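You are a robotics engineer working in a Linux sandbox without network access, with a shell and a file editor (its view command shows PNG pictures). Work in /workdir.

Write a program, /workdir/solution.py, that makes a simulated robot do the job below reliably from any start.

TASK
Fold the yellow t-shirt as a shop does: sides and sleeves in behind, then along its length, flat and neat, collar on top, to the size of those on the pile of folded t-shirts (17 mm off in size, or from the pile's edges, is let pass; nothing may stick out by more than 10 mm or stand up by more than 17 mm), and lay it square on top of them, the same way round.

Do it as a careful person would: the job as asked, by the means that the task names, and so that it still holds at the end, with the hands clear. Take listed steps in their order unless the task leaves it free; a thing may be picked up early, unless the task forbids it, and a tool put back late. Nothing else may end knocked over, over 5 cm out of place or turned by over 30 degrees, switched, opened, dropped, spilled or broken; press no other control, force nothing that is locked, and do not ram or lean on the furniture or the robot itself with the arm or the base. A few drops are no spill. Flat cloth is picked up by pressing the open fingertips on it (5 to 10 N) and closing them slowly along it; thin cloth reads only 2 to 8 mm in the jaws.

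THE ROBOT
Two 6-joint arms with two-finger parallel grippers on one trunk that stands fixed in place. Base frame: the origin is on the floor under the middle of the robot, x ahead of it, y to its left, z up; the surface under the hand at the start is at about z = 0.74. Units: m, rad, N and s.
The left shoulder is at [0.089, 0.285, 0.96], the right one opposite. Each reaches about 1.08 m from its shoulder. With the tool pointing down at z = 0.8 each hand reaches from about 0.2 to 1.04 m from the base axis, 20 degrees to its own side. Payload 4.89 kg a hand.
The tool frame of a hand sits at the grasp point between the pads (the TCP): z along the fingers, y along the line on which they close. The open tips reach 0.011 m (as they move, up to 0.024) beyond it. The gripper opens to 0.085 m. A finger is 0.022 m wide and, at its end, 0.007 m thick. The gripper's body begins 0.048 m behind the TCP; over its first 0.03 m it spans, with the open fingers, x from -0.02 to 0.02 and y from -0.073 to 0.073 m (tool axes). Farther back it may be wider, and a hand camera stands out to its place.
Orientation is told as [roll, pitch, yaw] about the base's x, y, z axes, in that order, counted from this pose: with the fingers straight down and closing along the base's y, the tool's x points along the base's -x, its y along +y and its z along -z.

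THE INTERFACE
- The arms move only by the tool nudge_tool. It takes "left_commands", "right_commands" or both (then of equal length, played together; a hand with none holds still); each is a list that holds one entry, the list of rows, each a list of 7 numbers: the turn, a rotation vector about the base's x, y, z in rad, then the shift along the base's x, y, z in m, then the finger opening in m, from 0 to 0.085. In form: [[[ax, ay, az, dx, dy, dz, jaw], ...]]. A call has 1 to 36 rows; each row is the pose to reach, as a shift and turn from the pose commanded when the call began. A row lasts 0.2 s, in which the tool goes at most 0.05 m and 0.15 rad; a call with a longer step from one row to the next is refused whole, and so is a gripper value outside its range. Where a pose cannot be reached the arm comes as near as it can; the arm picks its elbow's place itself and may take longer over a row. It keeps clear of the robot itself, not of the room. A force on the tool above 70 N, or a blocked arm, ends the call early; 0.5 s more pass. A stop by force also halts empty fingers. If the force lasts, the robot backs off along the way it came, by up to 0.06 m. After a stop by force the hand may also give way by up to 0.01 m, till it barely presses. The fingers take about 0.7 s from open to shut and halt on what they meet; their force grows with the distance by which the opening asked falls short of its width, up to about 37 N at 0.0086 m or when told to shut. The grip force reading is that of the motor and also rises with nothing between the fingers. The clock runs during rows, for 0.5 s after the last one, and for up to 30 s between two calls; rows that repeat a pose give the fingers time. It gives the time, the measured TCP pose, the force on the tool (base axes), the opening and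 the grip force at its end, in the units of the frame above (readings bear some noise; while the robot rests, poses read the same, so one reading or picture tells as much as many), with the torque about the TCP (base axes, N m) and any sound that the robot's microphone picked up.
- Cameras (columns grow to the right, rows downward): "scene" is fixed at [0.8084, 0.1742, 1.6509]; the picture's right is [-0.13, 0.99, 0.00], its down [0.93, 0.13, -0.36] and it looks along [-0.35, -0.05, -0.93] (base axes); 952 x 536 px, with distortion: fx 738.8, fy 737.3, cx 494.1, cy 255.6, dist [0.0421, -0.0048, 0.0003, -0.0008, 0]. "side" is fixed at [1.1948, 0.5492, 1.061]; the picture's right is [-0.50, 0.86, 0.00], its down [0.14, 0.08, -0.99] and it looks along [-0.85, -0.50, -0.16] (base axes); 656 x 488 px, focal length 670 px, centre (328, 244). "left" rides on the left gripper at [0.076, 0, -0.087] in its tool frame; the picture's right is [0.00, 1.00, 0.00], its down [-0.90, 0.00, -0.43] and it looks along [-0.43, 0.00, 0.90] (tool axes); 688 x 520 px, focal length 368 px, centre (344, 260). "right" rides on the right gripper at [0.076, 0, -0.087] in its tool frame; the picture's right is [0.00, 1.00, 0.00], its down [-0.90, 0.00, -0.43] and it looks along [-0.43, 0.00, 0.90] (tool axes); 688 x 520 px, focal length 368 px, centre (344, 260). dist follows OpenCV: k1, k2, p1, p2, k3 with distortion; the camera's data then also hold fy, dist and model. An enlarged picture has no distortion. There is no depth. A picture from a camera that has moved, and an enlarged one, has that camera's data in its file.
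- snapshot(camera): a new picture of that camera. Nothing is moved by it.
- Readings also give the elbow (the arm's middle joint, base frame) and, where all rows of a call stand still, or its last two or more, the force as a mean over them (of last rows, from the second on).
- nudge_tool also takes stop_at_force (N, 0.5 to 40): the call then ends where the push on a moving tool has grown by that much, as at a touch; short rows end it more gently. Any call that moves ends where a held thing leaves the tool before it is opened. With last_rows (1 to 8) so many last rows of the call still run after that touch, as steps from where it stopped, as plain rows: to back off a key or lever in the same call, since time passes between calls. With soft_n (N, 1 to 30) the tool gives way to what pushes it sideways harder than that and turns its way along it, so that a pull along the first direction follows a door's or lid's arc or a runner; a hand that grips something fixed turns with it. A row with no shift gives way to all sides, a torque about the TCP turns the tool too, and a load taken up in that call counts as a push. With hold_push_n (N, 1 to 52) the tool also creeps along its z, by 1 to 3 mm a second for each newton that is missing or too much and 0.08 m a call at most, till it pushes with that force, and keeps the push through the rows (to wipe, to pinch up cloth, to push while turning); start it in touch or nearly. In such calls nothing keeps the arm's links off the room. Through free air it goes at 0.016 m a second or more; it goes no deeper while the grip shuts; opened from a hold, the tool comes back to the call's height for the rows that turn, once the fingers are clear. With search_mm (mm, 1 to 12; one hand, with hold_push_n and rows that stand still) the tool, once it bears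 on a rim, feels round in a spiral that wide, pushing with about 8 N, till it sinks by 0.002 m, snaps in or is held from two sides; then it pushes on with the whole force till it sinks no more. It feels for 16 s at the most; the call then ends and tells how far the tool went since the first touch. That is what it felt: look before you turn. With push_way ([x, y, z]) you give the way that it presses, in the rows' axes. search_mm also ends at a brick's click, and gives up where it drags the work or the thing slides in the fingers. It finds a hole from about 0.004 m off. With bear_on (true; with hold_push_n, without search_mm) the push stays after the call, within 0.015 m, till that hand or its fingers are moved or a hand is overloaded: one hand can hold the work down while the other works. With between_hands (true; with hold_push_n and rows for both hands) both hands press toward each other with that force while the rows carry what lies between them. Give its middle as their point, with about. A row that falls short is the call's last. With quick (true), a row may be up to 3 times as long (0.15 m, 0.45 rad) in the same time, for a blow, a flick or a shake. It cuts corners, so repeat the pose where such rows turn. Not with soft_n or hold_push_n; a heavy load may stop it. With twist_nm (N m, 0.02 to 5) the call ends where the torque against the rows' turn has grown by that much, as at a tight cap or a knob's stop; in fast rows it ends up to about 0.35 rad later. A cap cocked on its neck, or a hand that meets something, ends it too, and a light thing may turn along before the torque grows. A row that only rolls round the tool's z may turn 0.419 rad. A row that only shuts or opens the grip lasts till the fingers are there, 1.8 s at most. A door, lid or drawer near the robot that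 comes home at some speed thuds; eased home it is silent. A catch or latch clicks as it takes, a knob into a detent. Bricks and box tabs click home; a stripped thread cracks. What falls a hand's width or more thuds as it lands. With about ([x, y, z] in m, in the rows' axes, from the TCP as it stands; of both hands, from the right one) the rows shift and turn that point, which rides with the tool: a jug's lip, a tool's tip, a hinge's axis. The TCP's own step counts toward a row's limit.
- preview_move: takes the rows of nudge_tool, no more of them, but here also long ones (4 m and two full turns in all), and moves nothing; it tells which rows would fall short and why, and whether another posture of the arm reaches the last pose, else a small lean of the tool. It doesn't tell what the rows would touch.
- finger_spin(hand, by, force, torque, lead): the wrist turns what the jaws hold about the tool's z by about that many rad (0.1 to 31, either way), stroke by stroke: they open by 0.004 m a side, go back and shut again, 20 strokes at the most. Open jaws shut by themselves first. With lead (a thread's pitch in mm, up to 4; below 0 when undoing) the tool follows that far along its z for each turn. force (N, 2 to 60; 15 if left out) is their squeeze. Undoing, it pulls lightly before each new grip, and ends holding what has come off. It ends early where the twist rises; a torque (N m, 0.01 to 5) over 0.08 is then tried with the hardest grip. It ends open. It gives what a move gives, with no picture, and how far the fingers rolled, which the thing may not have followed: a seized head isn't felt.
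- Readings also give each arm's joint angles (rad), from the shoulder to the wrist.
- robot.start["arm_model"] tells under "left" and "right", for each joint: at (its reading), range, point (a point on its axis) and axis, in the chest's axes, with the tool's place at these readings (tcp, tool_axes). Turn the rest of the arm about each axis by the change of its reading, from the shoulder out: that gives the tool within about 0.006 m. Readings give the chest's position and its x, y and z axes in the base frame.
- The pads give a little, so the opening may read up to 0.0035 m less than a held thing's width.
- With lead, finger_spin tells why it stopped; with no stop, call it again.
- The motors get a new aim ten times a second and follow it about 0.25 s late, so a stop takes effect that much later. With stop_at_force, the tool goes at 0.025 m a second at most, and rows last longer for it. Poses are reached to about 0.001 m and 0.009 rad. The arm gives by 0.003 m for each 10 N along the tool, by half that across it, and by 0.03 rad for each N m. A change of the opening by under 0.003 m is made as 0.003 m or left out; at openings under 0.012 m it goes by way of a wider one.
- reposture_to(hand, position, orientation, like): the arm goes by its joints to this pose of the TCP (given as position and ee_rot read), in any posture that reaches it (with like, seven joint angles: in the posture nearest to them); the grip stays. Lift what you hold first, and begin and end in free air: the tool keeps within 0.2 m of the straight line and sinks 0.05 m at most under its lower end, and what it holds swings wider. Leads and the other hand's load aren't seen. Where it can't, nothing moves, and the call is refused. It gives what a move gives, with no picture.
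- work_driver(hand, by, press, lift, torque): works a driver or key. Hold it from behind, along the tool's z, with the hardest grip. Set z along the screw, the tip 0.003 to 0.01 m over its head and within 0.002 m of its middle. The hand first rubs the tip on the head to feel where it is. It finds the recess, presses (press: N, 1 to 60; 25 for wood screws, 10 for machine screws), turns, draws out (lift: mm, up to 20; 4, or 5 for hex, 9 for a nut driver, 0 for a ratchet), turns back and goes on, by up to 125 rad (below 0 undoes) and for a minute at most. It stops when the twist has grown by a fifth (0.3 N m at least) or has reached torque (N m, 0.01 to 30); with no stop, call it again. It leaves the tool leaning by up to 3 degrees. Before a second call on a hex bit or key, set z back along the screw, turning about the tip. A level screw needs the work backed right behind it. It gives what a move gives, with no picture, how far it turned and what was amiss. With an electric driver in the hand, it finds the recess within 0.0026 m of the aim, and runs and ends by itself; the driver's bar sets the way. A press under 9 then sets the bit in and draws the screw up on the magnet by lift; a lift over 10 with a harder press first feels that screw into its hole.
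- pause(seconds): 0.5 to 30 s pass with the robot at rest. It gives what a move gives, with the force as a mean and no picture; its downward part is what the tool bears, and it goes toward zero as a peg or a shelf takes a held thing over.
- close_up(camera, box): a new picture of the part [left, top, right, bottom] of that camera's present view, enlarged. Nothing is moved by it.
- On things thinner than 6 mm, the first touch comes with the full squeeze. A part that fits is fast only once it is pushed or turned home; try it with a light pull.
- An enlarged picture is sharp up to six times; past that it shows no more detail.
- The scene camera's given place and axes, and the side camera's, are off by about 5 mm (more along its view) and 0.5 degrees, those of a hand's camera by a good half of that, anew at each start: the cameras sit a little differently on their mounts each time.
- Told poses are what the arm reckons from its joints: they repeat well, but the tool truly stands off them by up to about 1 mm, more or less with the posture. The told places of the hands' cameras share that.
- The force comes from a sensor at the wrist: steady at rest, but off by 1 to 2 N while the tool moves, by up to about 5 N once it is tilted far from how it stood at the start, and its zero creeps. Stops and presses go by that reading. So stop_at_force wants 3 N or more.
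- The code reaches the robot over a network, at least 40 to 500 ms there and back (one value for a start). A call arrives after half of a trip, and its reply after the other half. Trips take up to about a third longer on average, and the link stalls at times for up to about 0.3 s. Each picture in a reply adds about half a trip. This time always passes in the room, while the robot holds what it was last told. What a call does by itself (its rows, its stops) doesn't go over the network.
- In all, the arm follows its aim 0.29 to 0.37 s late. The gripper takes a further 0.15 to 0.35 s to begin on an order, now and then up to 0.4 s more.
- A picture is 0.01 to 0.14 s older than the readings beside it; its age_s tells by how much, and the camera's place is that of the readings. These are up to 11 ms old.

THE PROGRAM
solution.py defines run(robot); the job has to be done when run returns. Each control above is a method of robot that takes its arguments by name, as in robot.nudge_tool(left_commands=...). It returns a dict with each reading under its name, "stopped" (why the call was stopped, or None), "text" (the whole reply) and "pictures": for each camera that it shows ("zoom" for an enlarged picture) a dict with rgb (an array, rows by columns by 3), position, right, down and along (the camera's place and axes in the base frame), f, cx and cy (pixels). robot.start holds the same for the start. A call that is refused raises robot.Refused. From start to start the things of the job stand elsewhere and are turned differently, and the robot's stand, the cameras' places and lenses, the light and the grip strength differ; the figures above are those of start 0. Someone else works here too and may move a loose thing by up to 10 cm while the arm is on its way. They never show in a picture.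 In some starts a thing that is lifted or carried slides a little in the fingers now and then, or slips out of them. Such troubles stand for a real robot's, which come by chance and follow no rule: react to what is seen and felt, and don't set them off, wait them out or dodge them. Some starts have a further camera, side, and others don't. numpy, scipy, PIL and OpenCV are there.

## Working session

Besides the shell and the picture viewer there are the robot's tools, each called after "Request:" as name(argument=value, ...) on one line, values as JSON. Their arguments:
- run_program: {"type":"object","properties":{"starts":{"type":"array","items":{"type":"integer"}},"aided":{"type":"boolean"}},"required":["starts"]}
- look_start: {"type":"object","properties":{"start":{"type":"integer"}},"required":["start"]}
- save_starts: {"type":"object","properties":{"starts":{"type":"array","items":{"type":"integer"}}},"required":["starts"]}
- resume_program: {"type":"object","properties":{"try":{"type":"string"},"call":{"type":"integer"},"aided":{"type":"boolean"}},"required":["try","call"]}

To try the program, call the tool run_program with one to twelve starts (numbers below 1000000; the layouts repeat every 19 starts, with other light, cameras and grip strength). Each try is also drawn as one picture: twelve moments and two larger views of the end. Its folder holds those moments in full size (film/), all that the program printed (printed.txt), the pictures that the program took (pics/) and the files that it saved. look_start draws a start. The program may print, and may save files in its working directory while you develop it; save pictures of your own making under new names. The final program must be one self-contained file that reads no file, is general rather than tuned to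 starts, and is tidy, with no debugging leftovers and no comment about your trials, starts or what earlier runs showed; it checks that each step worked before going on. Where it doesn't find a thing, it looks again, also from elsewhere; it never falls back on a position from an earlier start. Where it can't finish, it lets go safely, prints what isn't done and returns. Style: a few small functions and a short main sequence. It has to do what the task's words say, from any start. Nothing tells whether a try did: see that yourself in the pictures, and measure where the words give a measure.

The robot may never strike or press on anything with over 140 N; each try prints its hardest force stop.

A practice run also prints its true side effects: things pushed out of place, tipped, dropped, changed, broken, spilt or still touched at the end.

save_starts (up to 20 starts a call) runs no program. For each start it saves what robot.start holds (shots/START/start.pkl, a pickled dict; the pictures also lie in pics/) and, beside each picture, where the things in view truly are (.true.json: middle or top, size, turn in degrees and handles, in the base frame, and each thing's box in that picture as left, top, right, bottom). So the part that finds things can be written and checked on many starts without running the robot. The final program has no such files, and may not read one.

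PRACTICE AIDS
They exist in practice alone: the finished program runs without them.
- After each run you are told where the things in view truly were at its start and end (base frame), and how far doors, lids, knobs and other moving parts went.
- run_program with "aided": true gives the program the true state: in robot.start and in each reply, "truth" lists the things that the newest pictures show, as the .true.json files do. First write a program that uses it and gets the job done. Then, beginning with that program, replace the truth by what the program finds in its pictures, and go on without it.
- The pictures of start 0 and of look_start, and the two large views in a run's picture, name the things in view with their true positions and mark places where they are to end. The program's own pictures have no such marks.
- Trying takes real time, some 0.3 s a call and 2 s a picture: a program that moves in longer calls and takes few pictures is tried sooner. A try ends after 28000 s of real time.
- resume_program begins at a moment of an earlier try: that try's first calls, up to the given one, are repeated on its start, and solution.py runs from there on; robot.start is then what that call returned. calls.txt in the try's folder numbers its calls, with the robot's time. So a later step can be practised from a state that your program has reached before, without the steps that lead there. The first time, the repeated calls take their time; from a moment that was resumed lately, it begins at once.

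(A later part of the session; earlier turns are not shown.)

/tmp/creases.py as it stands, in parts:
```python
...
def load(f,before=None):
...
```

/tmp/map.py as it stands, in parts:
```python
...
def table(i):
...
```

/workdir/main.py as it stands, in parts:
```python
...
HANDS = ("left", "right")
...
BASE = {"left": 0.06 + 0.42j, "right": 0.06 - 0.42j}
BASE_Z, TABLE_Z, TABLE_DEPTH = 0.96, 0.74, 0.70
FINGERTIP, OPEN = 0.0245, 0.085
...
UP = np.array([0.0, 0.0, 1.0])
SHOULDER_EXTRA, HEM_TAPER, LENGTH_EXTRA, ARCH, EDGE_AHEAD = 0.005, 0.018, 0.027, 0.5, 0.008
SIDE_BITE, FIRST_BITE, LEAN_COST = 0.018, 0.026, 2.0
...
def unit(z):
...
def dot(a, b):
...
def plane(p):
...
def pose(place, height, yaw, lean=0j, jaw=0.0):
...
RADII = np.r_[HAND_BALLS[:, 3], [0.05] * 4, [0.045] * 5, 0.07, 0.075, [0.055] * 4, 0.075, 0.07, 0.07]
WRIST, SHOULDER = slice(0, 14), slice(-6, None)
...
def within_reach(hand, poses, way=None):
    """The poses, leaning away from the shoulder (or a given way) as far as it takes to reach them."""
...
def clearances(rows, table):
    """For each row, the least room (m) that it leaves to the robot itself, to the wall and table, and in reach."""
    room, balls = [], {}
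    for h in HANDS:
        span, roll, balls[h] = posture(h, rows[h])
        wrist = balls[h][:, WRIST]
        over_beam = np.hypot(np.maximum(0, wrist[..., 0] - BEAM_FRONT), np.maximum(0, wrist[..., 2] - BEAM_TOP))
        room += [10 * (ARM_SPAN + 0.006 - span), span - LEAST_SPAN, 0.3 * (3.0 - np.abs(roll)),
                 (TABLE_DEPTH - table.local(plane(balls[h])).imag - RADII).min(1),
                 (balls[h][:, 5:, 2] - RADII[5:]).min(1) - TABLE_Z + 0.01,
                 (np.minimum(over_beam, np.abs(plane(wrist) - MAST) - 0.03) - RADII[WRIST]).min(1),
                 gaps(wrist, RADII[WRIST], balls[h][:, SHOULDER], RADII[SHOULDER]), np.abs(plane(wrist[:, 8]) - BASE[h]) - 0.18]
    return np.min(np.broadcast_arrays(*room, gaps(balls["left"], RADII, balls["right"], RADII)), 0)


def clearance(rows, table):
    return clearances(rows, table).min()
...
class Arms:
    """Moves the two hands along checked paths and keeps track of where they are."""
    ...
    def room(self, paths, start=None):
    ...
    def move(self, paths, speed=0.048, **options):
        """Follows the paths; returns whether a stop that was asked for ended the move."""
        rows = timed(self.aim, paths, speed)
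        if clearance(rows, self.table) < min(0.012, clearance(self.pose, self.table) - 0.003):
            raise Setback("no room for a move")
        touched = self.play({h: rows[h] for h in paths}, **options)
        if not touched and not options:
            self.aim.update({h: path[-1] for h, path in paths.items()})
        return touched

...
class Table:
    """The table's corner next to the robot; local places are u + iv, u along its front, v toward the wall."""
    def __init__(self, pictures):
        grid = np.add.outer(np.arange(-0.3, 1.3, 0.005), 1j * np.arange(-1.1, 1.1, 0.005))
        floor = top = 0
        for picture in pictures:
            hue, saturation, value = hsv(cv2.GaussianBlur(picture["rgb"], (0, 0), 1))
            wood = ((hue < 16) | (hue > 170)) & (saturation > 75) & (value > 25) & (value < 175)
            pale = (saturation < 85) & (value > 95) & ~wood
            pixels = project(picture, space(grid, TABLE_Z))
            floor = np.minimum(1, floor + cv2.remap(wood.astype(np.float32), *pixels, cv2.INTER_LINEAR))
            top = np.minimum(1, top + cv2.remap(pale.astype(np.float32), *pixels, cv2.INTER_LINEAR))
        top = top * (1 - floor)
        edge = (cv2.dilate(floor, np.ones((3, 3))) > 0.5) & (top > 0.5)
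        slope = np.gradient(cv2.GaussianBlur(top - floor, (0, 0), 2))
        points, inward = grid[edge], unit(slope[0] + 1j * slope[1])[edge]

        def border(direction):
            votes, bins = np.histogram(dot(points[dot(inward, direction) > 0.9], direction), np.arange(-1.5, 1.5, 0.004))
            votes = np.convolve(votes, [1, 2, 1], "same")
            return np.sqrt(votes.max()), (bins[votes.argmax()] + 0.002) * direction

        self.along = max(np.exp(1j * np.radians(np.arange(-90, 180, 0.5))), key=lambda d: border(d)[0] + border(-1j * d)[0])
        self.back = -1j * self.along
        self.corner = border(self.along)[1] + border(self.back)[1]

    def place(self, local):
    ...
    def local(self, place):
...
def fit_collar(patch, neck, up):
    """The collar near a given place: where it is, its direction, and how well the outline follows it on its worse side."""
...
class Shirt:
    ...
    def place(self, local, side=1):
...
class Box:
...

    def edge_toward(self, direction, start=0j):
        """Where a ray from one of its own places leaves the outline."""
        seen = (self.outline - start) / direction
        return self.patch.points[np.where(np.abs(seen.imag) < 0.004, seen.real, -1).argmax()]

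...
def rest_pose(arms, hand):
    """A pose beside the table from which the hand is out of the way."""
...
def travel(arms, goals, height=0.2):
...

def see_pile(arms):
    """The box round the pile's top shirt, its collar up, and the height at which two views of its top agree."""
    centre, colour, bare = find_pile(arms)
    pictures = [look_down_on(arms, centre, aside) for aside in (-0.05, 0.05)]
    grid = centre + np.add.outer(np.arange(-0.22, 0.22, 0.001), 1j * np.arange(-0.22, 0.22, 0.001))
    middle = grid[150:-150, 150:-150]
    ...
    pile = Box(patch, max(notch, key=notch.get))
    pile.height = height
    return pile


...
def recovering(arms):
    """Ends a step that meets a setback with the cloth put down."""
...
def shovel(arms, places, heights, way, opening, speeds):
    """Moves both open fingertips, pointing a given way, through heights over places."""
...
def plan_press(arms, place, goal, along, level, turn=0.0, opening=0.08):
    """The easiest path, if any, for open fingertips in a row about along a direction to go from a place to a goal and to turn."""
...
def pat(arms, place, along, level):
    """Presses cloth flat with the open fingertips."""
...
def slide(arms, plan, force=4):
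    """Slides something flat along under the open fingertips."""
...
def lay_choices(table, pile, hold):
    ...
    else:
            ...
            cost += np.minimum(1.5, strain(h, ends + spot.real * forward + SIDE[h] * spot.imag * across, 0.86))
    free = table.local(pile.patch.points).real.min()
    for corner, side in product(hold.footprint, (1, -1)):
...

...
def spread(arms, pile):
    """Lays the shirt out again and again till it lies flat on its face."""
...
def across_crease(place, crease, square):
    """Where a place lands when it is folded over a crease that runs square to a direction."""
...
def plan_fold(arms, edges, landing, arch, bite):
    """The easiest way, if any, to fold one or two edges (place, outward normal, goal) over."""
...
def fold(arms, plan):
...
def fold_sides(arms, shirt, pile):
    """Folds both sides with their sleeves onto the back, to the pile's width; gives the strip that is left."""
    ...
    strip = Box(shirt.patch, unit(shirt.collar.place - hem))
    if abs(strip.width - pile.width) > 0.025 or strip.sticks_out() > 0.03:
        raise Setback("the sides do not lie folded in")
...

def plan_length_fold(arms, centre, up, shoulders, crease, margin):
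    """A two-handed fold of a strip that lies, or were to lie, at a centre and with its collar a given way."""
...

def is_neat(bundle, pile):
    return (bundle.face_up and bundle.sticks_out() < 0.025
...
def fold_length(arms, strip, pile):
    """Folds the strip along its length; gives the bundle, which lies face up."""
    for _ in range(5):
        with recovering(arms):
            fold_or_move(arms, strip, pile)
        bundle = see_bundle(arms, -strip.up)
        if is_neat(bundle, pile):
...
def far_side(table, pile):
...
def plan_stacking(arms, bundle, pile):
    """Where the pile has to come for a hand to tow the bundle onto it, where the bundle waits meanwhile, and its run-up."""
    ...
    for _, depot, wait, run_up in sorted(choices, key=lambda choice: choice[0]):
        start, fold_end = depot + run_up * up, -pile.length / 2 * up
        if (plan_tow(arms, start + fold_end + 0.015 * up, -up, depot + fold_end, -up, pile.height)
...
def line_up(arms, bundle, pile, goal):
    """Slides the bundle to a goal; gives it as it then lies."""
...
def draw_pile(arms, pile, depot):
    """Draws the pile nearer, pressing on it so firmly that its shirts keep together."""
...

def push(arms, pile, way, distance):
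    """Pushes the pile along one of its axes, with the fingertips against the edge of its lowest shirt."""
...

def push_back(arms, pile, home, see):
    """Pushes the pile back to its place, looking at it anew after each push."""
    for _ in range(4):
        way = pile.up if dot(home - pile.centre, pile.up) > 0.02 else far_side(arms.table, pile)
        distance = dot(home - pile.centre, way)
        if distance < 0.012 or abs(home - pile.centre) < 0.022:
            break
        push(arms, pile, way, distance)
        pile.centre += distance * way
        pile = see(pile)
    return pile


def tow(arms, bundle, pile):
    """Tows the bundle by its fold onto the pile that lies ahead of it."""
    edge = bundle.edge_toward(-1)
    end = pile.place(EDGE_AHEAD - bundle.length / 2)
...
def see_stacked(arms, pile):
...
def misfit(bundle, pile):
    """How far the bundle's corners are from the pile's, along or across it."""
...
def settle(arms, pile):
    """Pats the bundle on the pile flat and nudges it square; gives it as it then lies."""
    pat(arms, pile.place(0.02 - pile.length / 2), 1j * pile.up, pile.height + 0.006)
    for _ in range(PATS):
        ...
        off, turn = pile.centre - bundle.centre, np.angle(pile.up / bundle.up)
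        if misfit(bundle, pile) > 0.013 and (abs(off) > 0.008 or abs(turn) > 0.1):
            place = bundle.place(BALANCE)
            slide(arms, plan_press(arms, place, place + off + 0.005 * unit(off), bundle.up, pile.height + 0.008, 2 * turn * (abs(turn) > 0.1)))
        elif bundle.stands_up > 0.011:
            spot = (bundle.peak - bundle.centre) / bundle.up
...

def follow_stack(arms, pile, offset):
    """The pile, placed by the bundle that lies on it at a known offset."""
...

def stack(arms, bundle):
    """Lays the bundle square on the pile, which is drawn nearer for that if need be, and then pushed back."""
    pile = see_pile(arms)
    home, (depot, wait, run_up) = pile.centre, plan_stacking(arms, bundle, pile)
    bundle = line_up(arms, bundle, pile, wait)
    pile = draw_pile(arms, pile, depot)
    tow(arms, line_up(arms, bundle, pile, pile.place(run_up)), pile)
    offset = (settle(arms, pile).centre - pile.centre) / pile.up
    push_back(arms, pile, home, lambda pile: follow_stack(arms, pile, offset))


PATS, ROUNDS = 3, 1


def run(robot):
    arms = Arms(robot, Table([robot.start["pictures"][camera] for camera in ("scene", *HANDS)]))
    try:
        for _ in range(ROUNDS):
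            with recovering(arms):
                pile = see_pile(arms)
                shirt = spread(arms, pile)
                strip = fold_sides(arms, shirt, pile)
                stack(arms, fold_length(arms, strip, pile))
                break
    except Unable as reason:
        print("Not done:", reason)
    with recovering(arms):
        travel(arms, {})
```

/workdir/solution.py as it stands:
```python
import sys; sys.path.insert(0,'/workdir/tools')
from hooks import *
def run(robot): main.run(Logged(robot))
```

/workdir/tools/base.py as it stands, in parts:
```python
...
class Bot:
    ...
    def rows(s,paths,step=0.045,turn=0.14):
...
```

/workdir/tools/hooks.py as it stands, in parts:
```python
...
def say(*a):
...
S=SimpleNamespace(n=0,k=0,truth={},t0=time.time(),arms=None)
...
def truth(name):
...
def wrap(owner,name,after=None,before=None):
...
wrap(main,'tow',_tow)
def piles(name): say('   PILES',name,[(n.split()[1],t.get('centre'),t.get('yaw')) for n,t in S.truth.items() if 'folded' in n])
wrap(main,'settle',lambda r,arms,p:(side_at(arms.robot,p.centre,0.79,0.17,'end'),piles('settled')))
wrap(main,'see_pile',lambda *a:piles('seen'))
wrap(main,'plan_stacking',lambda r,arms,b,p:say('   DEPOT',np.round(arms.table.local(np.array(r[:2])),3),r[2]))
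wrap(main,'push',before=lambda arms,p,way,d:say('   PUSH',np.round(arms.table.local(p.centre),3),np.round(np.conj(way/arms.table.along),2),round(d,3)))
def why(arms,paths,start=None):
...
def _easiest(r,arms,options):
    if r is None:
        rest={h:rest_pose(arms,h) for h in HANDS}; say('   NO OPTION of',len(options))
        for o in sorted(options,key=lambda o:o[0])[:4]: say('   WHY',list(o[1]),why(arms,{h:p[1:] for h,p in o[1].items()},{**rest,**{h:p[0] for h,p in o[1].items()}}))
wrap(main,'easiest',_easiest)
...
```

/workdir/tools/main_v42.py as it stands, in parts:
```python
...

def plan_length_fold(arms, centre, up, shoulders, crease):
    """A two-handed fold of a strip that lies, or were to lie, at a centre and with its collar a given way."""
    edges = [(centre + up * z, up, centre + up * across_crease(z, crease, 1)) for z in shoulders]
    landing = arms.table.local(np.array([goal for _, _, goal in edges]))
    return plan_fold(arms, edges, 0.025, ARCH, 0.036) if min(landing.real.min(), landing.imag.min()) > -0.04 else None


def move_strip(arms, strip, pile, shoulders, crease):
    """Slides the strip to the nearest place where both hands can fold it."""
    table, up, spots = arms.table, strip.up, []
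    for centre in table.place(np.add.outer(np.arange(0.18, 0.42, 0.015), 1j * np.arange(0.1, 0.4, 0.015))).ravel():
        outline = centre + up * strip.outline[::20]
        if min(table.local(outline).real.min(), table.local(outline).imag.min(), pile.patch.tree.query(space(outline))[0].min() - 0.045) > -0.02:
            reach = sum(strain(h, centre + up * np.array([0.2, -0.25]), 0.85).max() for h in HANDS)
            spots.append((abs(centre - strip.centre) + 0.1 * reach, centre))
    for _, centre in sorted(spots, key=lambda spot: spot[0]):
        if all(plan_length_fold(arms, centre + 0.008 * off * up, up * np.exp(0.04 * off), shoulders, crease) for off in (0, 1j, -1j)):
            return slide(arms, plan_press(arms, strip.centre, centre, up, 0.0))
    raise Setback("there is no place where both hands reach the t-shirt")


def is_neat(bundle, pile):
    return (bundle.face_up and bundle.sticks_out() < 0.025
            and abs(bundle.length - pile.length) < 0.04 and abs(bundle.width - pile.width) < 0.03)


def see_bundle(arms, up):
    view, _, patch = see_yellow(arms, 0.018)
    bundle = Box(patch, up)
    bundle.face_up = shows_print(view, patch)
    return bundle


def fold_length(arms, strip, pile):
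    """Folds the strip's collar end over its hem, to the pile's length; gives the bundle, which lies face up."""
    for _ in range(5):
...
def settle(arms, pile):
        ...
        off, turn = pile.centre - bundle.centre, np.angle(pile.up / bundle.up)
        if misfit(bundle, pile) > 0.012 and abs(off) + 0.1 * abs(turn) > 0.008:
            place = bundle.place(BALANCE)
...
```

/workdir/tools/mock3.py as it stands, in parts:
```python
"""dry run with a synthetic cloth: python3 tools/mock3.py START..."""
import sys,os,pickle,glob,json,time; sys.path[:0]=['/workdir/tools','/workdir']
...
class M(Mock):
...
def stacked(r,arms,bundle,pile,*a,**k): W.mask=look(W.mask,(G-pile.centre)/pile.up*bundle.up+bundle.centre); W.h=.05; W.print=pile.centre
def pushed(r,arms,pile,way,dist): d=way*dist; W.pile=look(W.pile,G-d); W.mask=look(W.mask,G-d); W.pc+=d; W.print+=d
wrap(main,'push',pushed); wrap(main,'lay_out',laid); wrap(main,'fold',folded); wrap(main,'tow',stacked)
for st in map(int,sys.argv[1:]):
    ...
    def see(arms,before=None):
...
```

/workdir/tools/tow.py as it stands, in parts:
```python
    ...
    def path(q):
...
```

```bash
cd /workdir && grep "WHY" runs/044_start9/log.txt | sed -n '5,8p' | cut -c1-260; cat > /tmp/feasL.py <<'E'
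import sys,os; sys.path[:0]=['/workdir/tools','/workdir']
os.makedirs('/tmp/runs/999_start9',exist_ok=True); os.chdir('/tmp/runs/999_start9')
import main; from main import *
import pickle
st=int(sys.argv[1]); away=float(sys.argv[2])
s=pickle.load(open(f'/workdir/shots/{st}/start.pkl','rb')); t=Table([s['pictures'][c] for c in ('scene','left','right')])
arms=Arms(SimpleNamespace(start=s),t)
for h in HANDS: arms.pose[h]=arms.aim[h]=rest_pose(arms,h)
print('bases',np.round([t.local(BASE[h]) for h in HANDS],3))
fp=main.fold_path
def fp2(*a):
    p=fp(*a); p[-1]=p[-2]+(p[-1]-p[-2])*away; return p
main.fold_path=fp2
us=np.arange(.26,.44,.02); print('       ',' '.join('%9.2f'%u for u in us))
for d in (-15,-7,0,7,15):
  for v in (.10,.14,.18):
    up=t.along*np.exp(-1j*np.radians(d)); row=[]
    for u in us:
        p=plan_length_fold(arms,t.place(u+1j*v),up,[.197+.074j,.197-.074j],-.03,-.04)
        row.append('%4.1f/%4.1f'%tuple(dot(plane(p[1][h][-1][4:6]),up) for h in HANDS) if p else '    -    ')
    print('%3d %.2f'%(d,v),' '.join(row),flush=True)
E
(python3 /tmp/feasL.py 9 1 > /tmp/f1.txt & python3 /tmp/feasL.py 9 0 > /tmp/f2.txt; wait); cat /tmp/f1.txt /tmp/f2.txt
```

```text
   WHY ['left', 'right'] ({'left': {'span': 0.772, 'roll': 0.77, 'wall': 0.55, 'table': 0.05}, 'right': {'span': 0.509, 'roll': 1.21, 'wall': 0.351, 'table': -0.042}}, -0.068, [9, 8, 24])
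   WHY ['left', 'right'] ({'left': {'span': 0.772, 'roll': 0.77, 'wall': 0.55, 'table': 0.05}, 'right': {'span': 0.509, 'roll': 3.06, 'wall': 0.351, 'table': -0.042}}, -0.068, [9, 8, 24])
   WHY ['left', 'right'] ({'left': {'span': 0.772, 'roll': 2.94, 'wall': 0.527, 'table': 0.05}, 'right': {'span': 0.509, 'roll': 1.21, 'wall': 0.351, 'table': -0.042}}, -0.068, [9, 8, 24])
   WHY ['left', 'right'] ({'left': {'span': 0.772, 'roll': 2.94, 'wall': 0.527, 'table': 0.05}, 'right': {'span': 0.509, 'roll': 3.06, 'wall': 0.351, 'table': -0.042}}, -0.068, [9, 8, 24])
bases [-0.174-0.674j -0.174+0.166j]
             0.26      0.28      0.30      0.32      0.34      0.36      0.38      0.40      0.42
-15 0.10     -         -         -         -         -     -0.3/ 0.6 -0.1/ 0.6 -0.0/ 0.6  0.2/ 0.6
-15 0.14     -         -         -     -0.4/-0.4 -0.3/-0.1 -0.1/-0.1 -0.4/ 0.6 -0.1/ 0.6  0.2/ 0.6
-15 0.18     -         -         -     -0.4/-0.3     -     -0.3/ 0.2 -0.4/ 0.6 -0.2/ 0.6     -    
 -7 0.10     -         -         -     -0.0/ 0.2 -0.0/-0.0  0.2/-0.0  0.2/ 0.6  0.2/ 0.6  0.4/ 0.6
 -7 0.14     -         -         -         -         -     -0.1/ 0.6  0.1/ 0.6  0.3/ 0.2     -    
 -7 0.18     -         -         -         -     -0.2/-0.0 -0.0/-0.0     -         -         -    
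  0 0.10 -0.3/-0.3 -0.3/-0.3 -0.1/-0.3  0.2/-0.3  0.6/-0.3  0.4/-0.1  0.4/-0.1  0.6/ 0.2     -    
  0 0.14     -         -     -0.3/-0.3 -0.1/-0.3  0.1/-0.3  0.3/-0.1     -         -         -    
  0 0.18     -         -         -         -         -         -         -         -         -    
  7 0.10     -      0.2/-0.3  0.2/-0.3  0.4/-0.3  0.4/-0.0  0.6/-0.0     -         -         -    
  7 0.14 -0.3/-0.3 -0.2/-0.3  0.1/-0.3  0.3/-0.3     -         -         -         -         -    
  7 0.18     -         -         -         -         -         -         -         -         -    
 15 0.10     -      0.4/-0.3  0.4/-0.3  0.6/-0.3     -         -         -         -         -    
 15 0.14     -      0.3/-0.3     -         -         -         -         -         -         -    
 15 0.18     -         -         -         -         -         -         -         -         -    
bases [-0.174-0.674j -0.174+0.166j]
             0.26      0.28      0.30      0.32      0.34      0.36      0.38      0.40      0.42
-15 0.10     -         -     -0.4/ 0.6 -0.4/ 0.6 -0.0/ 0.6 -0.1/ 0.6  0.3/ 0.6  0.2/ 0.6  0.2/ 0.6
-15 0.14     -         -     -0.4/-0.1 -0.1/-0.1 -0.1/ 0.2 -0.1/ 0.6 -0.1/ 0.6  0.2/ 0.6  0.2/ 0.6
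-15 0.18     -     -0.4/-0.4 -0.3/-0.1 -0.4/ 0.2 -0.4/ 0.6 -0.0/ 0.6 -0.1/ 0.6  0.1/ 0.6     -    
 -7 0.10     -     -0.0/-0.3 -0.0/ 0.2 -0.1/ 0.2  0.2/ 0.2  0.2/ 0.6  0.6/ 0.6  0.2/ 0.6  0.4/ 0.6
 -7 0.14     -         -         -     -0.0/ 0.6 -0.1/ 0.6  0.2/ 0.6  0.4/ 0.6  0.3/ 0.6     -    
 -7 0.18     -         -         -     -0.3/ 0.6 -0.2/ 0.6 -0.0/ 0.6     -         -         -    
  0 0.10  0.2/-0.1  0.2/-0.3  0.2/-0.1  0.2/-0.1  0.2/-0.1  0.4/-0.1  0.4/ 0.2  0.6/ 0.2     -    
  0 0.14 -0.3/-0.3 -0.1/-0.3  0.2/-0.3  0.2/-0.1  0.4/ 0.2  0.6/-0.1     -         -         -    
  0 0.18     -         -         -      0.3/-0.3     -         -         -         -         -    
  7 0.10  0.2/-0.3  0.2/-0.3  0.2/-0.3  0.4/-0.1  0.4/-0.0  0.6/-0.0     -         -         -    
  7 0.14 -0.0/-0.3  0.1/-0.3  0.4/-0.0  0.6/-0.0     -         -         -         -         -    
  7 0.18     -     -0.0/-0.3     -         -         -         -         -         -         -    
 15 0.10  0.2/-0.3  0.4/-0.3  0.4/-0.3  0.6/-0.3     -         -         -         -         -    
 15 0.14  0.4/-0.3  0.3/-0.3     -         -         -         -         -         -         -    
 15 0.18     -         -         -         -         -         -         -         -         -    
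```

```bash
cd /workdir && python3 - <<'E'
s=open('main.py').read()
def rep(a,b,n=1):
    global s
    assert s.count(a)==n,(s.count(a),a)
    s=s.replace(a,b)
def cut(a,b,new):
    global s
    i=s.index(a); j=s.index(b,i) if b else len(s); s=s[:i]+new+s[j:]
rep("SHOULDER_EXTRA, HEM_TAPER, LENGTH_EXTRA, ARCH, EDGE_AHEAD = 0.005, 0.018, 0.027, 0.5, 0.008","SHOULDER_EXTRA, HEM_TAPER, LENGTH_EXTRA, ARCH, EDGE_AHEAD = -0.002, 0.024, 0.015, 0.5, 0.006")
# aim stays consistent with readings
rep("self.aim.update({h: path[-1] for h, path in paths.items()})","self.aim.update({h: path[-1] + self.pose[h] - rows[h][-1] for h, path in paths.items()})")
# obstacle
rep('''np.abs(plane(wrist[:, 8]) - BASE[h]) - 0.18]
''','''np.abs(plane(wrist[:, 8]) - BASE[h]) - 0.18]
        if table.obstacle:
            beside, above = table.obstacle.distance(plane(wrist)) - 0.014, wrist[..., 2] - TABLE_Z - table.obstacle.height - 0.01
            room.append((np.hypot(np.maximum(0, beside), np.maximum(0, above)) - RADII[WRIST]).min(1) + 0.02)
''')
rep("to the robot itself, to the wall and table, and in reach","to the robot itself, to what stands about, and in reach")
rep('''        self.corner = border(self.along)[1] + border(self.back)[1]
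''','''        self.corner, self.obstacle = border(self.along)[1] + border(self.back)[1], None
''')
rep('''    def edge_toward(self''','''    def distance(self, places):
        local = (places - self.centre) / self.up
        return np.hypot(np.maximum(0, np.abs(local.real) - self.length / 2), np.maximum(0, np.abs(local.imag) - self.width / 2))

    def edge_toward(self''')
rep('''    pile.height = height
''','''    pile.length, pile.width, pile.height = pile.length + 2 * SHADED_RIM, pile.width + 2 * SHADED_RIM, height
''')
rep('''def see_pile(arms):''','''SHADED_RIM = 0.006


def see_pile(arms):''')
rep("free = table.local(pile.patch.points).real.min()","free = table.local(pile.patch.points).real.min() - 0.01")
cut("def plan_length_fold","def is_neat",'''def plan_length_fold(arms, centre, up, shoulders, crease):
    """A two-handed fold of a strip that lies, or were to lie, at a centre and with its collar a given way."""
    edges = [(centre + up * z, up, centre + up * across_crease(z, crease, 1)) for z in shoulders]
    grips, _, goals = arms.table.local(np.array(edges)).T
    overhang = -min(0, goals.real.min(), goals.imag.min())
    plan = overhang < 0.04 and grips.imag.min() > 0.005 and plan_fold(arms, edges, 0.025, ARCH, 0.036)
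    return (plan[0] + 60 * overhang, *plan[1:]) if plan else None


def folding_place(arms, strip, pile, *shape):
    """The cost and the place, if any, at which both hands fold the strip best, even if it ends up a little off."""
    def cost(centre, offs):
        plans = [plan_length_fold(arms, centre + 0.01 * off * strip.up, strip.up * np.exp(0.05 * off), *shape) for off in offs]
        return np.mean([plan[0] if plan else 14 for plan in plans]) + 4 * abs(centre - strip.centre)

    spots = arms.table.place(np.add.outer(np.arange(0.2, 0.43, 0.02), 1j * np.arange(0.09, 0.37, 0.03))).ravel()
    spots = [spot for spot in spots if pile.distance(spot + strip.up * strip.outline).min() > 0.03]
    best = sorted(spots, key=lambda spot: cost(spot, [0]))[:12]
    return min(((cost(spot, [0, 1j, -1j]), spot) for spot in best), key=lambda choice: choice[0], default=(np.inf, None))


def fold_or_move(arms, strip, pile, choosy):
    """Folds the strip's collar end over its hem, to the pile's length, or else slides it to where that goes better."""
    collar = fit_collar(strip.patch, strip.place(strip.length / 2), strip.up)
    shoulders = [(strip.edge_toward(1, 0.074j * side) - strip.centre) / strip.up for side in (1, -1)]
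    crease = dot(collar.place - strip.centre, strip.up) - pile.length - LENGTH_EXTRA
    plan = plan_length_fold(arms, strip.centre, strip.up, shoulders, crease)
    if not plan or choosy and plan[0] > 4:
        cost, goal = folding_place(arms, strip, pile, shoulders, crease)
        if cost < (plan[0] - 1.5 if plan else 14):
            return slide(arms, plan_press(arms, strip.centre, goal + 0.017 * unit(goal - strip.centre), strip.up, 0.0))
    return fold(arms, plan)


''')
rep('''    for _ in range(5):
        with recovering(arms):
            fold_or_move(arms, strip, pile)
''','''    for attempt in range(5):
        with recovering(arms):
            fold_or_move(arms, strip, pile, attempt == 0)
''')
rep('''    if abs(strip.width - pile.width) > 0.025 or''','''    if abs(strip.width - pile.width + 0.006) > 0.025 or''')
rep("fold_end = depot + run_up * up, -pile.length / 2 * up","fold_end = depot + run_up * up, (0.006 - pile.length / 2) * up")
cut("def push(arms","def tow(arms",'''def push_back(arms, pile, home, see):
    """Pushes the pile back to its place, the fingertips against the edge of its lowest shirt, looking anew after each push."""
    for _ in range(4):
        gap = home - pile.centre
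        normal, half = max((far_side(arms.table, pile), pile.width / 2), (pile.up, pile.length / 2), key=lambda face: dot(gap, face[0]))
        if abs(gap) < 0.02 or dot(gap, normal) < 0.012:
            break
        way = normal * (1 + 1j * np.clip(np.tan(np.angle(gap / normal)), -0.35, 0.35))
        distance = dot(gap, normal)
        shovel(arms, pile.centre + way * (np.array([-0.04, 0, distance + 0.005, distance - 0.03]) - half), 0.002, normal, OPEN, [0.012, 0.02, 0.02])
        pile.centre += distance * way
        pile = see(pile)
    return pile


''')
rep("pat(arms, pile.place(0.02 - pile.length / 2)","pat(arms, pile.place(0.026 - pile.length / 2)")
rep("if misfit(bundle, pile) > 0.013 and","if misfit(bundle, pile) > 0.012 and")
rep("elif bundle.stands_up > 0.011:","elif bundle.stands_up > 0.007:")
cut("def follow_stack",None,'''def stack(arms, bundle):
    """Lays the bundle square on the pile, which is drawn nearer for that if need be, and then pushed back."""
    def follow(pile):
        top = see_stacked(arms, pile)
        pile.up = top.up / turn
        pile.centre = top.centre - offset * pile.up
        return pile

    pile = see_pile(arms)
    home, (depot, wait, run_up) = pile.centre, plan_stacking(arms, bundle, pile)
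    bundle = line_up(arms, bundle, pile, wait)
    pile = draw_pile(arms, pile, depot)
    tow(arms, line_up(arms, bundle, pile, pile.place(run_up)), pile)
    bundle = settle(arms, pile)
    offset, turn = (bundle.centre - pile.centre) / pile.up, bundle.up / pile.up
    push_back(arms, pile, home, follow)


PATS, ROUNDS = 4, 1


def run(robot):
    arms = Arms(robot, Table([robot.start["pictures"][camera] for camera in ("scene", *HANDS)]))
    try:
        for _ in range(ROUNDS):
            with recovering(arms):
                arms.table.obstacle = pile = see_pile(arms)
                bundle = fold_length(arms, fold_sides(arms, spread(arms, pile), pile), pile)
                arms.table.obstacle = None
                stack(arms, bundle)
                break
    except Unable as reason:
        print("Not done:", reason)
    with recovering(arms):
        travel(arms, {})
''')
open('main.py','w').write(s)
h=open('tools/hooks.py').read()
i=h.index("wrap(main,'push',"); j=h.index("\n",i); h=h[:i]+h[j+1:]
h=h.replace("say('   NO OPTION of',len(options))","S.quiet or say('   NO OPTION of',len(options))").replace("for o in sorted(options,key=lambda o:o[0])[:4]:","for o in sorted(options,key=lambda o:o[0])[:0 if S.quiet else 2]:")
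h+='''
S.quiet=0
def _fp(r,*a): S.quiet=0; say('   PLACE %.1f'%r[0],r[1] and np.round(S.arms.table.local(r[1]),3))
wrap(main,'folding_place',_fp,lambda *a:setattr(S,'quiet',1))
wrap(main,'fold',before=lambda arms,p:p and say('   FOLD cost %.1f'%p[0],{h[0]:round(float(dot(plane(within_reach(h,q[-2])[0][4:6]),p[2][h][1])),2) for h,q in p[1].items()}))
'''
h=h.replace("def piles(name): say('   PILES',name,[(n.split()[1],t.get('centre'),t.get('yaw')) for n,t in S.truth.items() if 'folded' in n])",'''def piles(name):
    say('   PILES',name,[(n.split()[1],t.get('centre'),t.get('yaw')) for n,t in S.truth.items() if 'folded' in n])
    b,y=truth('blue'),truth('yellow')
    if b and y and name=='stacked':
        up=1j*np.exp(1j*np.radians(b['yaw'])); z=(plane(np.array([y['centre'],y['neck']]))-plane(np.array(b['centre'])))/up; say('   TRUE middle,neck on blue',np.round(1000*z),'blue',b['centre'][:2],b['yaw'])''')
open('tools/hooks.py','w').write(h)
m=open('tools/mock3.py').read()
m=m.replace("def pushed(r,arms,pile,way,dist): d=way*dist;","def pushed(r,arms,places,*a): d=(places[2]-places[1])*(len(places)==4);").replace("wrap(main,'push',pushed)","wrap(main,'shovel',pushed)")
open('tools/mock3.py','w').write(m)
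E
python3 - <<'E'
import json,glob
print(json.load(open(glob.glob('/workdir/shots/1/pics/*scene.true.json')[0])))
E
(python3 tools/mock3.py 2 5 7 9 10 > /tmp/m1.txt 2>&1 & python3 tools/mock3.py 4 6 8 12 18 > /tmp/m2.txt 2>&1; wait); cat /tmp/m1.txt /tmp/m2.txt | grep -v "SHIRT\|PINCH\|PLAN\|PILE \|RELIEF\|BOX\|RESULT" | cut -c1-130
```

```text
{'time_s': 0.0, 'things': [{'name': 'yellow t-shirt', 'centre': [0.739, 0.079, 0.766], 'corners': [[0.64, 0.096, 0.771], [0.708, -0.052, 0.747], [0.851, 0.103, 0.748], [0.716, 0.194, 0.745]], 'top_z': 0.813, 'own_corners': [[0.742, 0.06, 0.741], [0.776, 0.118, 0.741], [0.797, 0.155, 0.745], [0.707, -0.015, 0.741]], 'lies_open': 0.24, 'neck': [0.839, 0.135, 0.741], 'box': [387, 340, 589, 527]}, {'name': 'folded blue t-shirt', 'centre': [0.946, 0.327, 0.771], 'size': [0.189, 0.229, 0.021], 'yaw': -128.0, 'tilt': 0, 'foot_top_z': [0.761, 0.782], 'box': [679, 507, 747, 538]}]}
===== 2 clock 262.8 cpu 33
  1    FOLD cost 3.0 {'l': 0.26, 'r': 0.6}
  1    FOLD cost 0.5 {'r': 0.27, 'l': 0.6}
  1    FOLD cost 0.4 {'l': 0.6, 'r': 0.6}
  1    DEPOT [0.329+0.242j 0.412+0.541j] 0.31
  1    SLIDE [0.19+0.19j 0.41+0.53j] 2.99 4 {'right': 'lean 0.14'}
  1    SLIDE [0.62+0.16j 0.31+0.25j] 0.0 16 {'left': 'lean 0.00'}
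  1    SHOVEL [0.2 +0.28j 0.52+0.19j]
===== 5 clock 252.6 cpu 50
  1    FOLD cost 5.3 {'r': 0.25, 'l': -0.05}
  1    FOLD cost 0.0 {'r': 0.27}
  1    FOLD cost 0.0 {'r': 0.6}
  1    PLACE 6.1 (0.3+0.15j)
  1    SLIDE [0.34+0.27j 0.3 +0.13j] 0.0 4 {'right': 'lean 0.00'}
  1    FOLD cost 5.2 {'l': 0.25, 'r': -0.35}
  1    DEPOT [0.691+0.185j 0.477+0.412j] 0.31
  1    SLIDE [0.18+0.11j 0.48+0.4j ] 1.28 4 {'right': 'lean 0.00'}
  1    SLIDE [0.48+0.4j  0.56+0.45j] -0.0 4 {'right': 'lean 0.00'}
===== 7 clock 266.9 cpu 44
  1    FOLD cost 0.9 {'l': -0.21, 'r': 0.6}
  1    FOLD cost 0.0 {'r': 0.25}
  1    FOLD cost 0.0 {'r': 0.6}
  1    PLACE 5.7 (0.3+0.12j)
  1    FOLD cost 7.0 {'l': -0.05, 'r': -0.35}
  1    DEPOT [0.655+0.198j 0.479+0.527j] 0.29
  1    SLIDE [0.22+0.29j 0.47+0.51j] 1.79 4 {'right': 'lean 0.00'}
  1    SLIDE [0.67+0.3j 0.64+0.2j] 0.0 16 {'right': 'lean 0.00'}
  1    SLIDE [0.47+0.51j 0.74+0.46j] 0.0 4 {'right': 'lean 0.06'}
  1    SHOVEL [0.61+0.05j 0.64+0.15j]
===== 9 clock 306.7 cpu 122
  1    SLIDE [0.37+0.27j 0.22+0.22j] 0.0 4 {'right': 'lean 0.00'}
  1    SLIDE [0.22+0.22j 0.22+0.22j] 0.52 4 {'right': 'lean 0.00'}
  1    FOLD cost 5.9 {'r': 0.24, 'l': -0.12}
  1    FOLD cost 0.0 {'r': 0.24}
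  1    FOLD cost 0.0 {'r': 0.6}
  1    PLACE 6.0 (0.32+0.09j)
  1    SLIDE [0.33+0.24j 0.32+0.07j] 0.0 4 {'right': 'lean 0.00'}
  1    FOLD cost 6.0 {'l': 0.25, 'r': -0.35}
  1    DEPOT [0.507+0.256j 0.595+0.554j] 0.31
  1    SLIDE [0.21+0.06j 0.59+0.54j] 1.94 4 {'right': 'lean 0.00'}
  1    SLIDE [0.68+0.21j 0.49+0.26j] 0.0 16 {'right': 'lean 0.00'}
  1    SHOVEL [0.38+0.3j  0.58+0.24j]
===== 10 clock 314.9 cpu 103
  1    FOLD cost 0.5 {'l': 0.27, 'r': 0.6}
  1    FOLD cost 3.0 {'r': 0.25, 'l': 0.6}
  1    PLACE 2.4 (0.24+0.3j)
  1    SLIDE [0.29+0.26j 0.23+0.31j] 0.0 4 {'right': 'lean 0.00'}
  1    PLACE 0.4 (0.28+0.33j)
  1    SLIDE [0.22+0.31j 0.3 +0.34j] 0.0 4 {'right': 'lean 0.00'}
  1    PLACE 0.2 (0.28+0.33j)
  1    SLIDE [0.29+0.33j 0.26+0.32j] 0.0 4 {'right': 'lean 0.00'}
  1    PLACE 1.2 (0.26+0.3j)
  1    SLIDE [0.26+0.32j 0.26+0.28j] 0.0 4 {'right': 'lean 0.00'}
  1    FOLD cost 1.3 {'l': 0.6, 'r': 0.6}
  1    DEPOT [0.553+0.15j  0.354+0.449j] 0.27
  1    SLIDE [0.16+0.24j 0.35+0.43j] 2.26 4 {'right': 'lean 0.00'}
  1    SLIDE [0.61+0.29j 0.53+0.15j] 0.0 16 {'left': 'lean 0.00'}
  1    SLIDE [0.35+0.43j 0.62+0.4j ] 0.0 4 {'left': 'lean 0.32'}
  1    SHOVEL [0.47+0.01j 0.56+0.16j]
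===== 4 clock 175.5 cpu 111
  1    FOLD cost 0.5 {'l': 0.24, 'r': 0.6}
  1    FOLD cost 3.0 {'r': 0.24, 'l': 0.6}
  1    PLACE 1.6 (0.26+0.33j)
  1    SLIDE [0.29+0.22j 0.26+0.35j] 0.0 4 {'right': 'lean 0.00'}
  1    PLACE 1.5 (0.26+0.36j)
  1    SLIDE [0.25+0.34j 0.27+0.38j] 0.0 4 {'right': 'lean 0.00'}
  1    PLACE 1.5 (0.26+0.36j)
  1    SLIDE [0.27+0.37j 0.25+0.34j] 0.0 4 {'right': 'lean 0.00'}
  1    PLACE 1.5 (0.26+0.36j)
  1    SLIDE [0.25+0.35j 0.27+0.37j] 0.0 4 {'right': 'lean 0.00'}
  1    PLACE 1.5 (0.26+0.36j)
  1    SLIDE [0.27+0.37j 0.25+0.35j] 0.0 4 {'right': 'lean 0.00'}
  1    PRINT Setback: the collar end does not fold over
===== 6 clock 260.6 cpu 58
  1    FOLD cost 0.9 {'l': 0.11, 'r': 0.6}
  1    FOLD cost 3.9 {'r': -0.05, 'l': 0.6}
  1    PLACE 3.6 (0.34+0.12j)
  1    SLIDE [0.31+0.28j 0.34+0.1j ] 0.0 4 {'right': 'lean 0.00'}
  1    FOLD cost 3.4 {'l': 0.25, 'r': 0.25}
  1    DEPOT [0.728+0.237j 0.495+0.511j] 0.27
  1    SLIDE [0.22+0.11j 0.49+0.5j ] 1.63 4 {'right': 'lean 0.00'}
  1    SLIDE [0.49+0.5j  0.76+0.49j] -0.0 4 {'right': 'lean 0.12'}
===== 8 clock 258.9 cpu 72
  1    FOLD cost 6.1 {'r': 0.26, 'l': -0.18}
  1    FOLD cost 0.0 {'r': 0.25}
  1    FOLD cost 0.0 {'r': 0.6}
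  1    PLACE 5.5 (0.3+0.09j)
  1    SLIDE [0.3+0.26j 0.3+0.07j] 0.0 4 {'right': 'lean 0.00'}
  1    FOLD cost 6.1 {'l': 0.25, 'r': -0.35}
  1    DEPOT [0.694+0.274j 0.458+0.494j] 0.29
  1    SLIDE [0.18+0.06j 0.46+0.48j] 1.43 4 {'right': 'lean 0.00'}
  1    SLIDE [0.46+0.48j 0.63+0.54j] 0.0 4 {'right': 'lean 0.12'}
===== 12 clock 268.0 cpu 60
  1    FOLD cost 0.5 {'l': 0.09, 'r': 0.6}
  1    FOLD cost 3.2 {'r': 0.25, 'l': 0.6}
  1    PLACE 0.2 (0.28+0.24j)
  1    SLIDE [0.27+0.26j 0.29+0.23j] 0.0 4 {'right': 'lean 0.00'}
  1    FOLD cost 0.2 {'l': 0.6, 'r': 0.66}
  1    DEPOT [0.305+0.202j 0.402+0.497j] 0.31
  1    SLIDE [0.19+0.18j 0.4 +0.48j] 2.33 4 {'right': 'lean 0.22'}
  1    SLIDE [0.66+0.19j 0.29+0.21j] 0.0 16 {'left': 'lean 0.00'}
  1    SHOVEL [0.17+0.21j 0.55+0.19j]
===== 18 clock 255.9 cpu 42
  1    FOLD cost 6.1 {'r': 0.25, 'l': -0.18}
  1    FOLD cost 0.0 {'r': 0.25}
  1    FOLD cost 0.0 {'r': 0.6}
  1    PLACE 5.8 (0.28+0.12j)
  1    SLIDE [0.3 +0.26j 0.28+0.1j ] 0.0 4 {'right': 'lean 0.00'}
  1    FOLD cost 5.5 {'l': 0.25, 'r': -0.35}
  1    DEPOT [0.634+0.282j 0.367+0.524j] 0.27
  1    SLIDE [0.17+0.09j 0.37+0.51j] 1.67 4 {'right': 'lean 0.00'}
  1    SLIDE [0.37+0.51j 0.64+0.54j] 0.0 4 {'right': 'lean 0.14'}
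```

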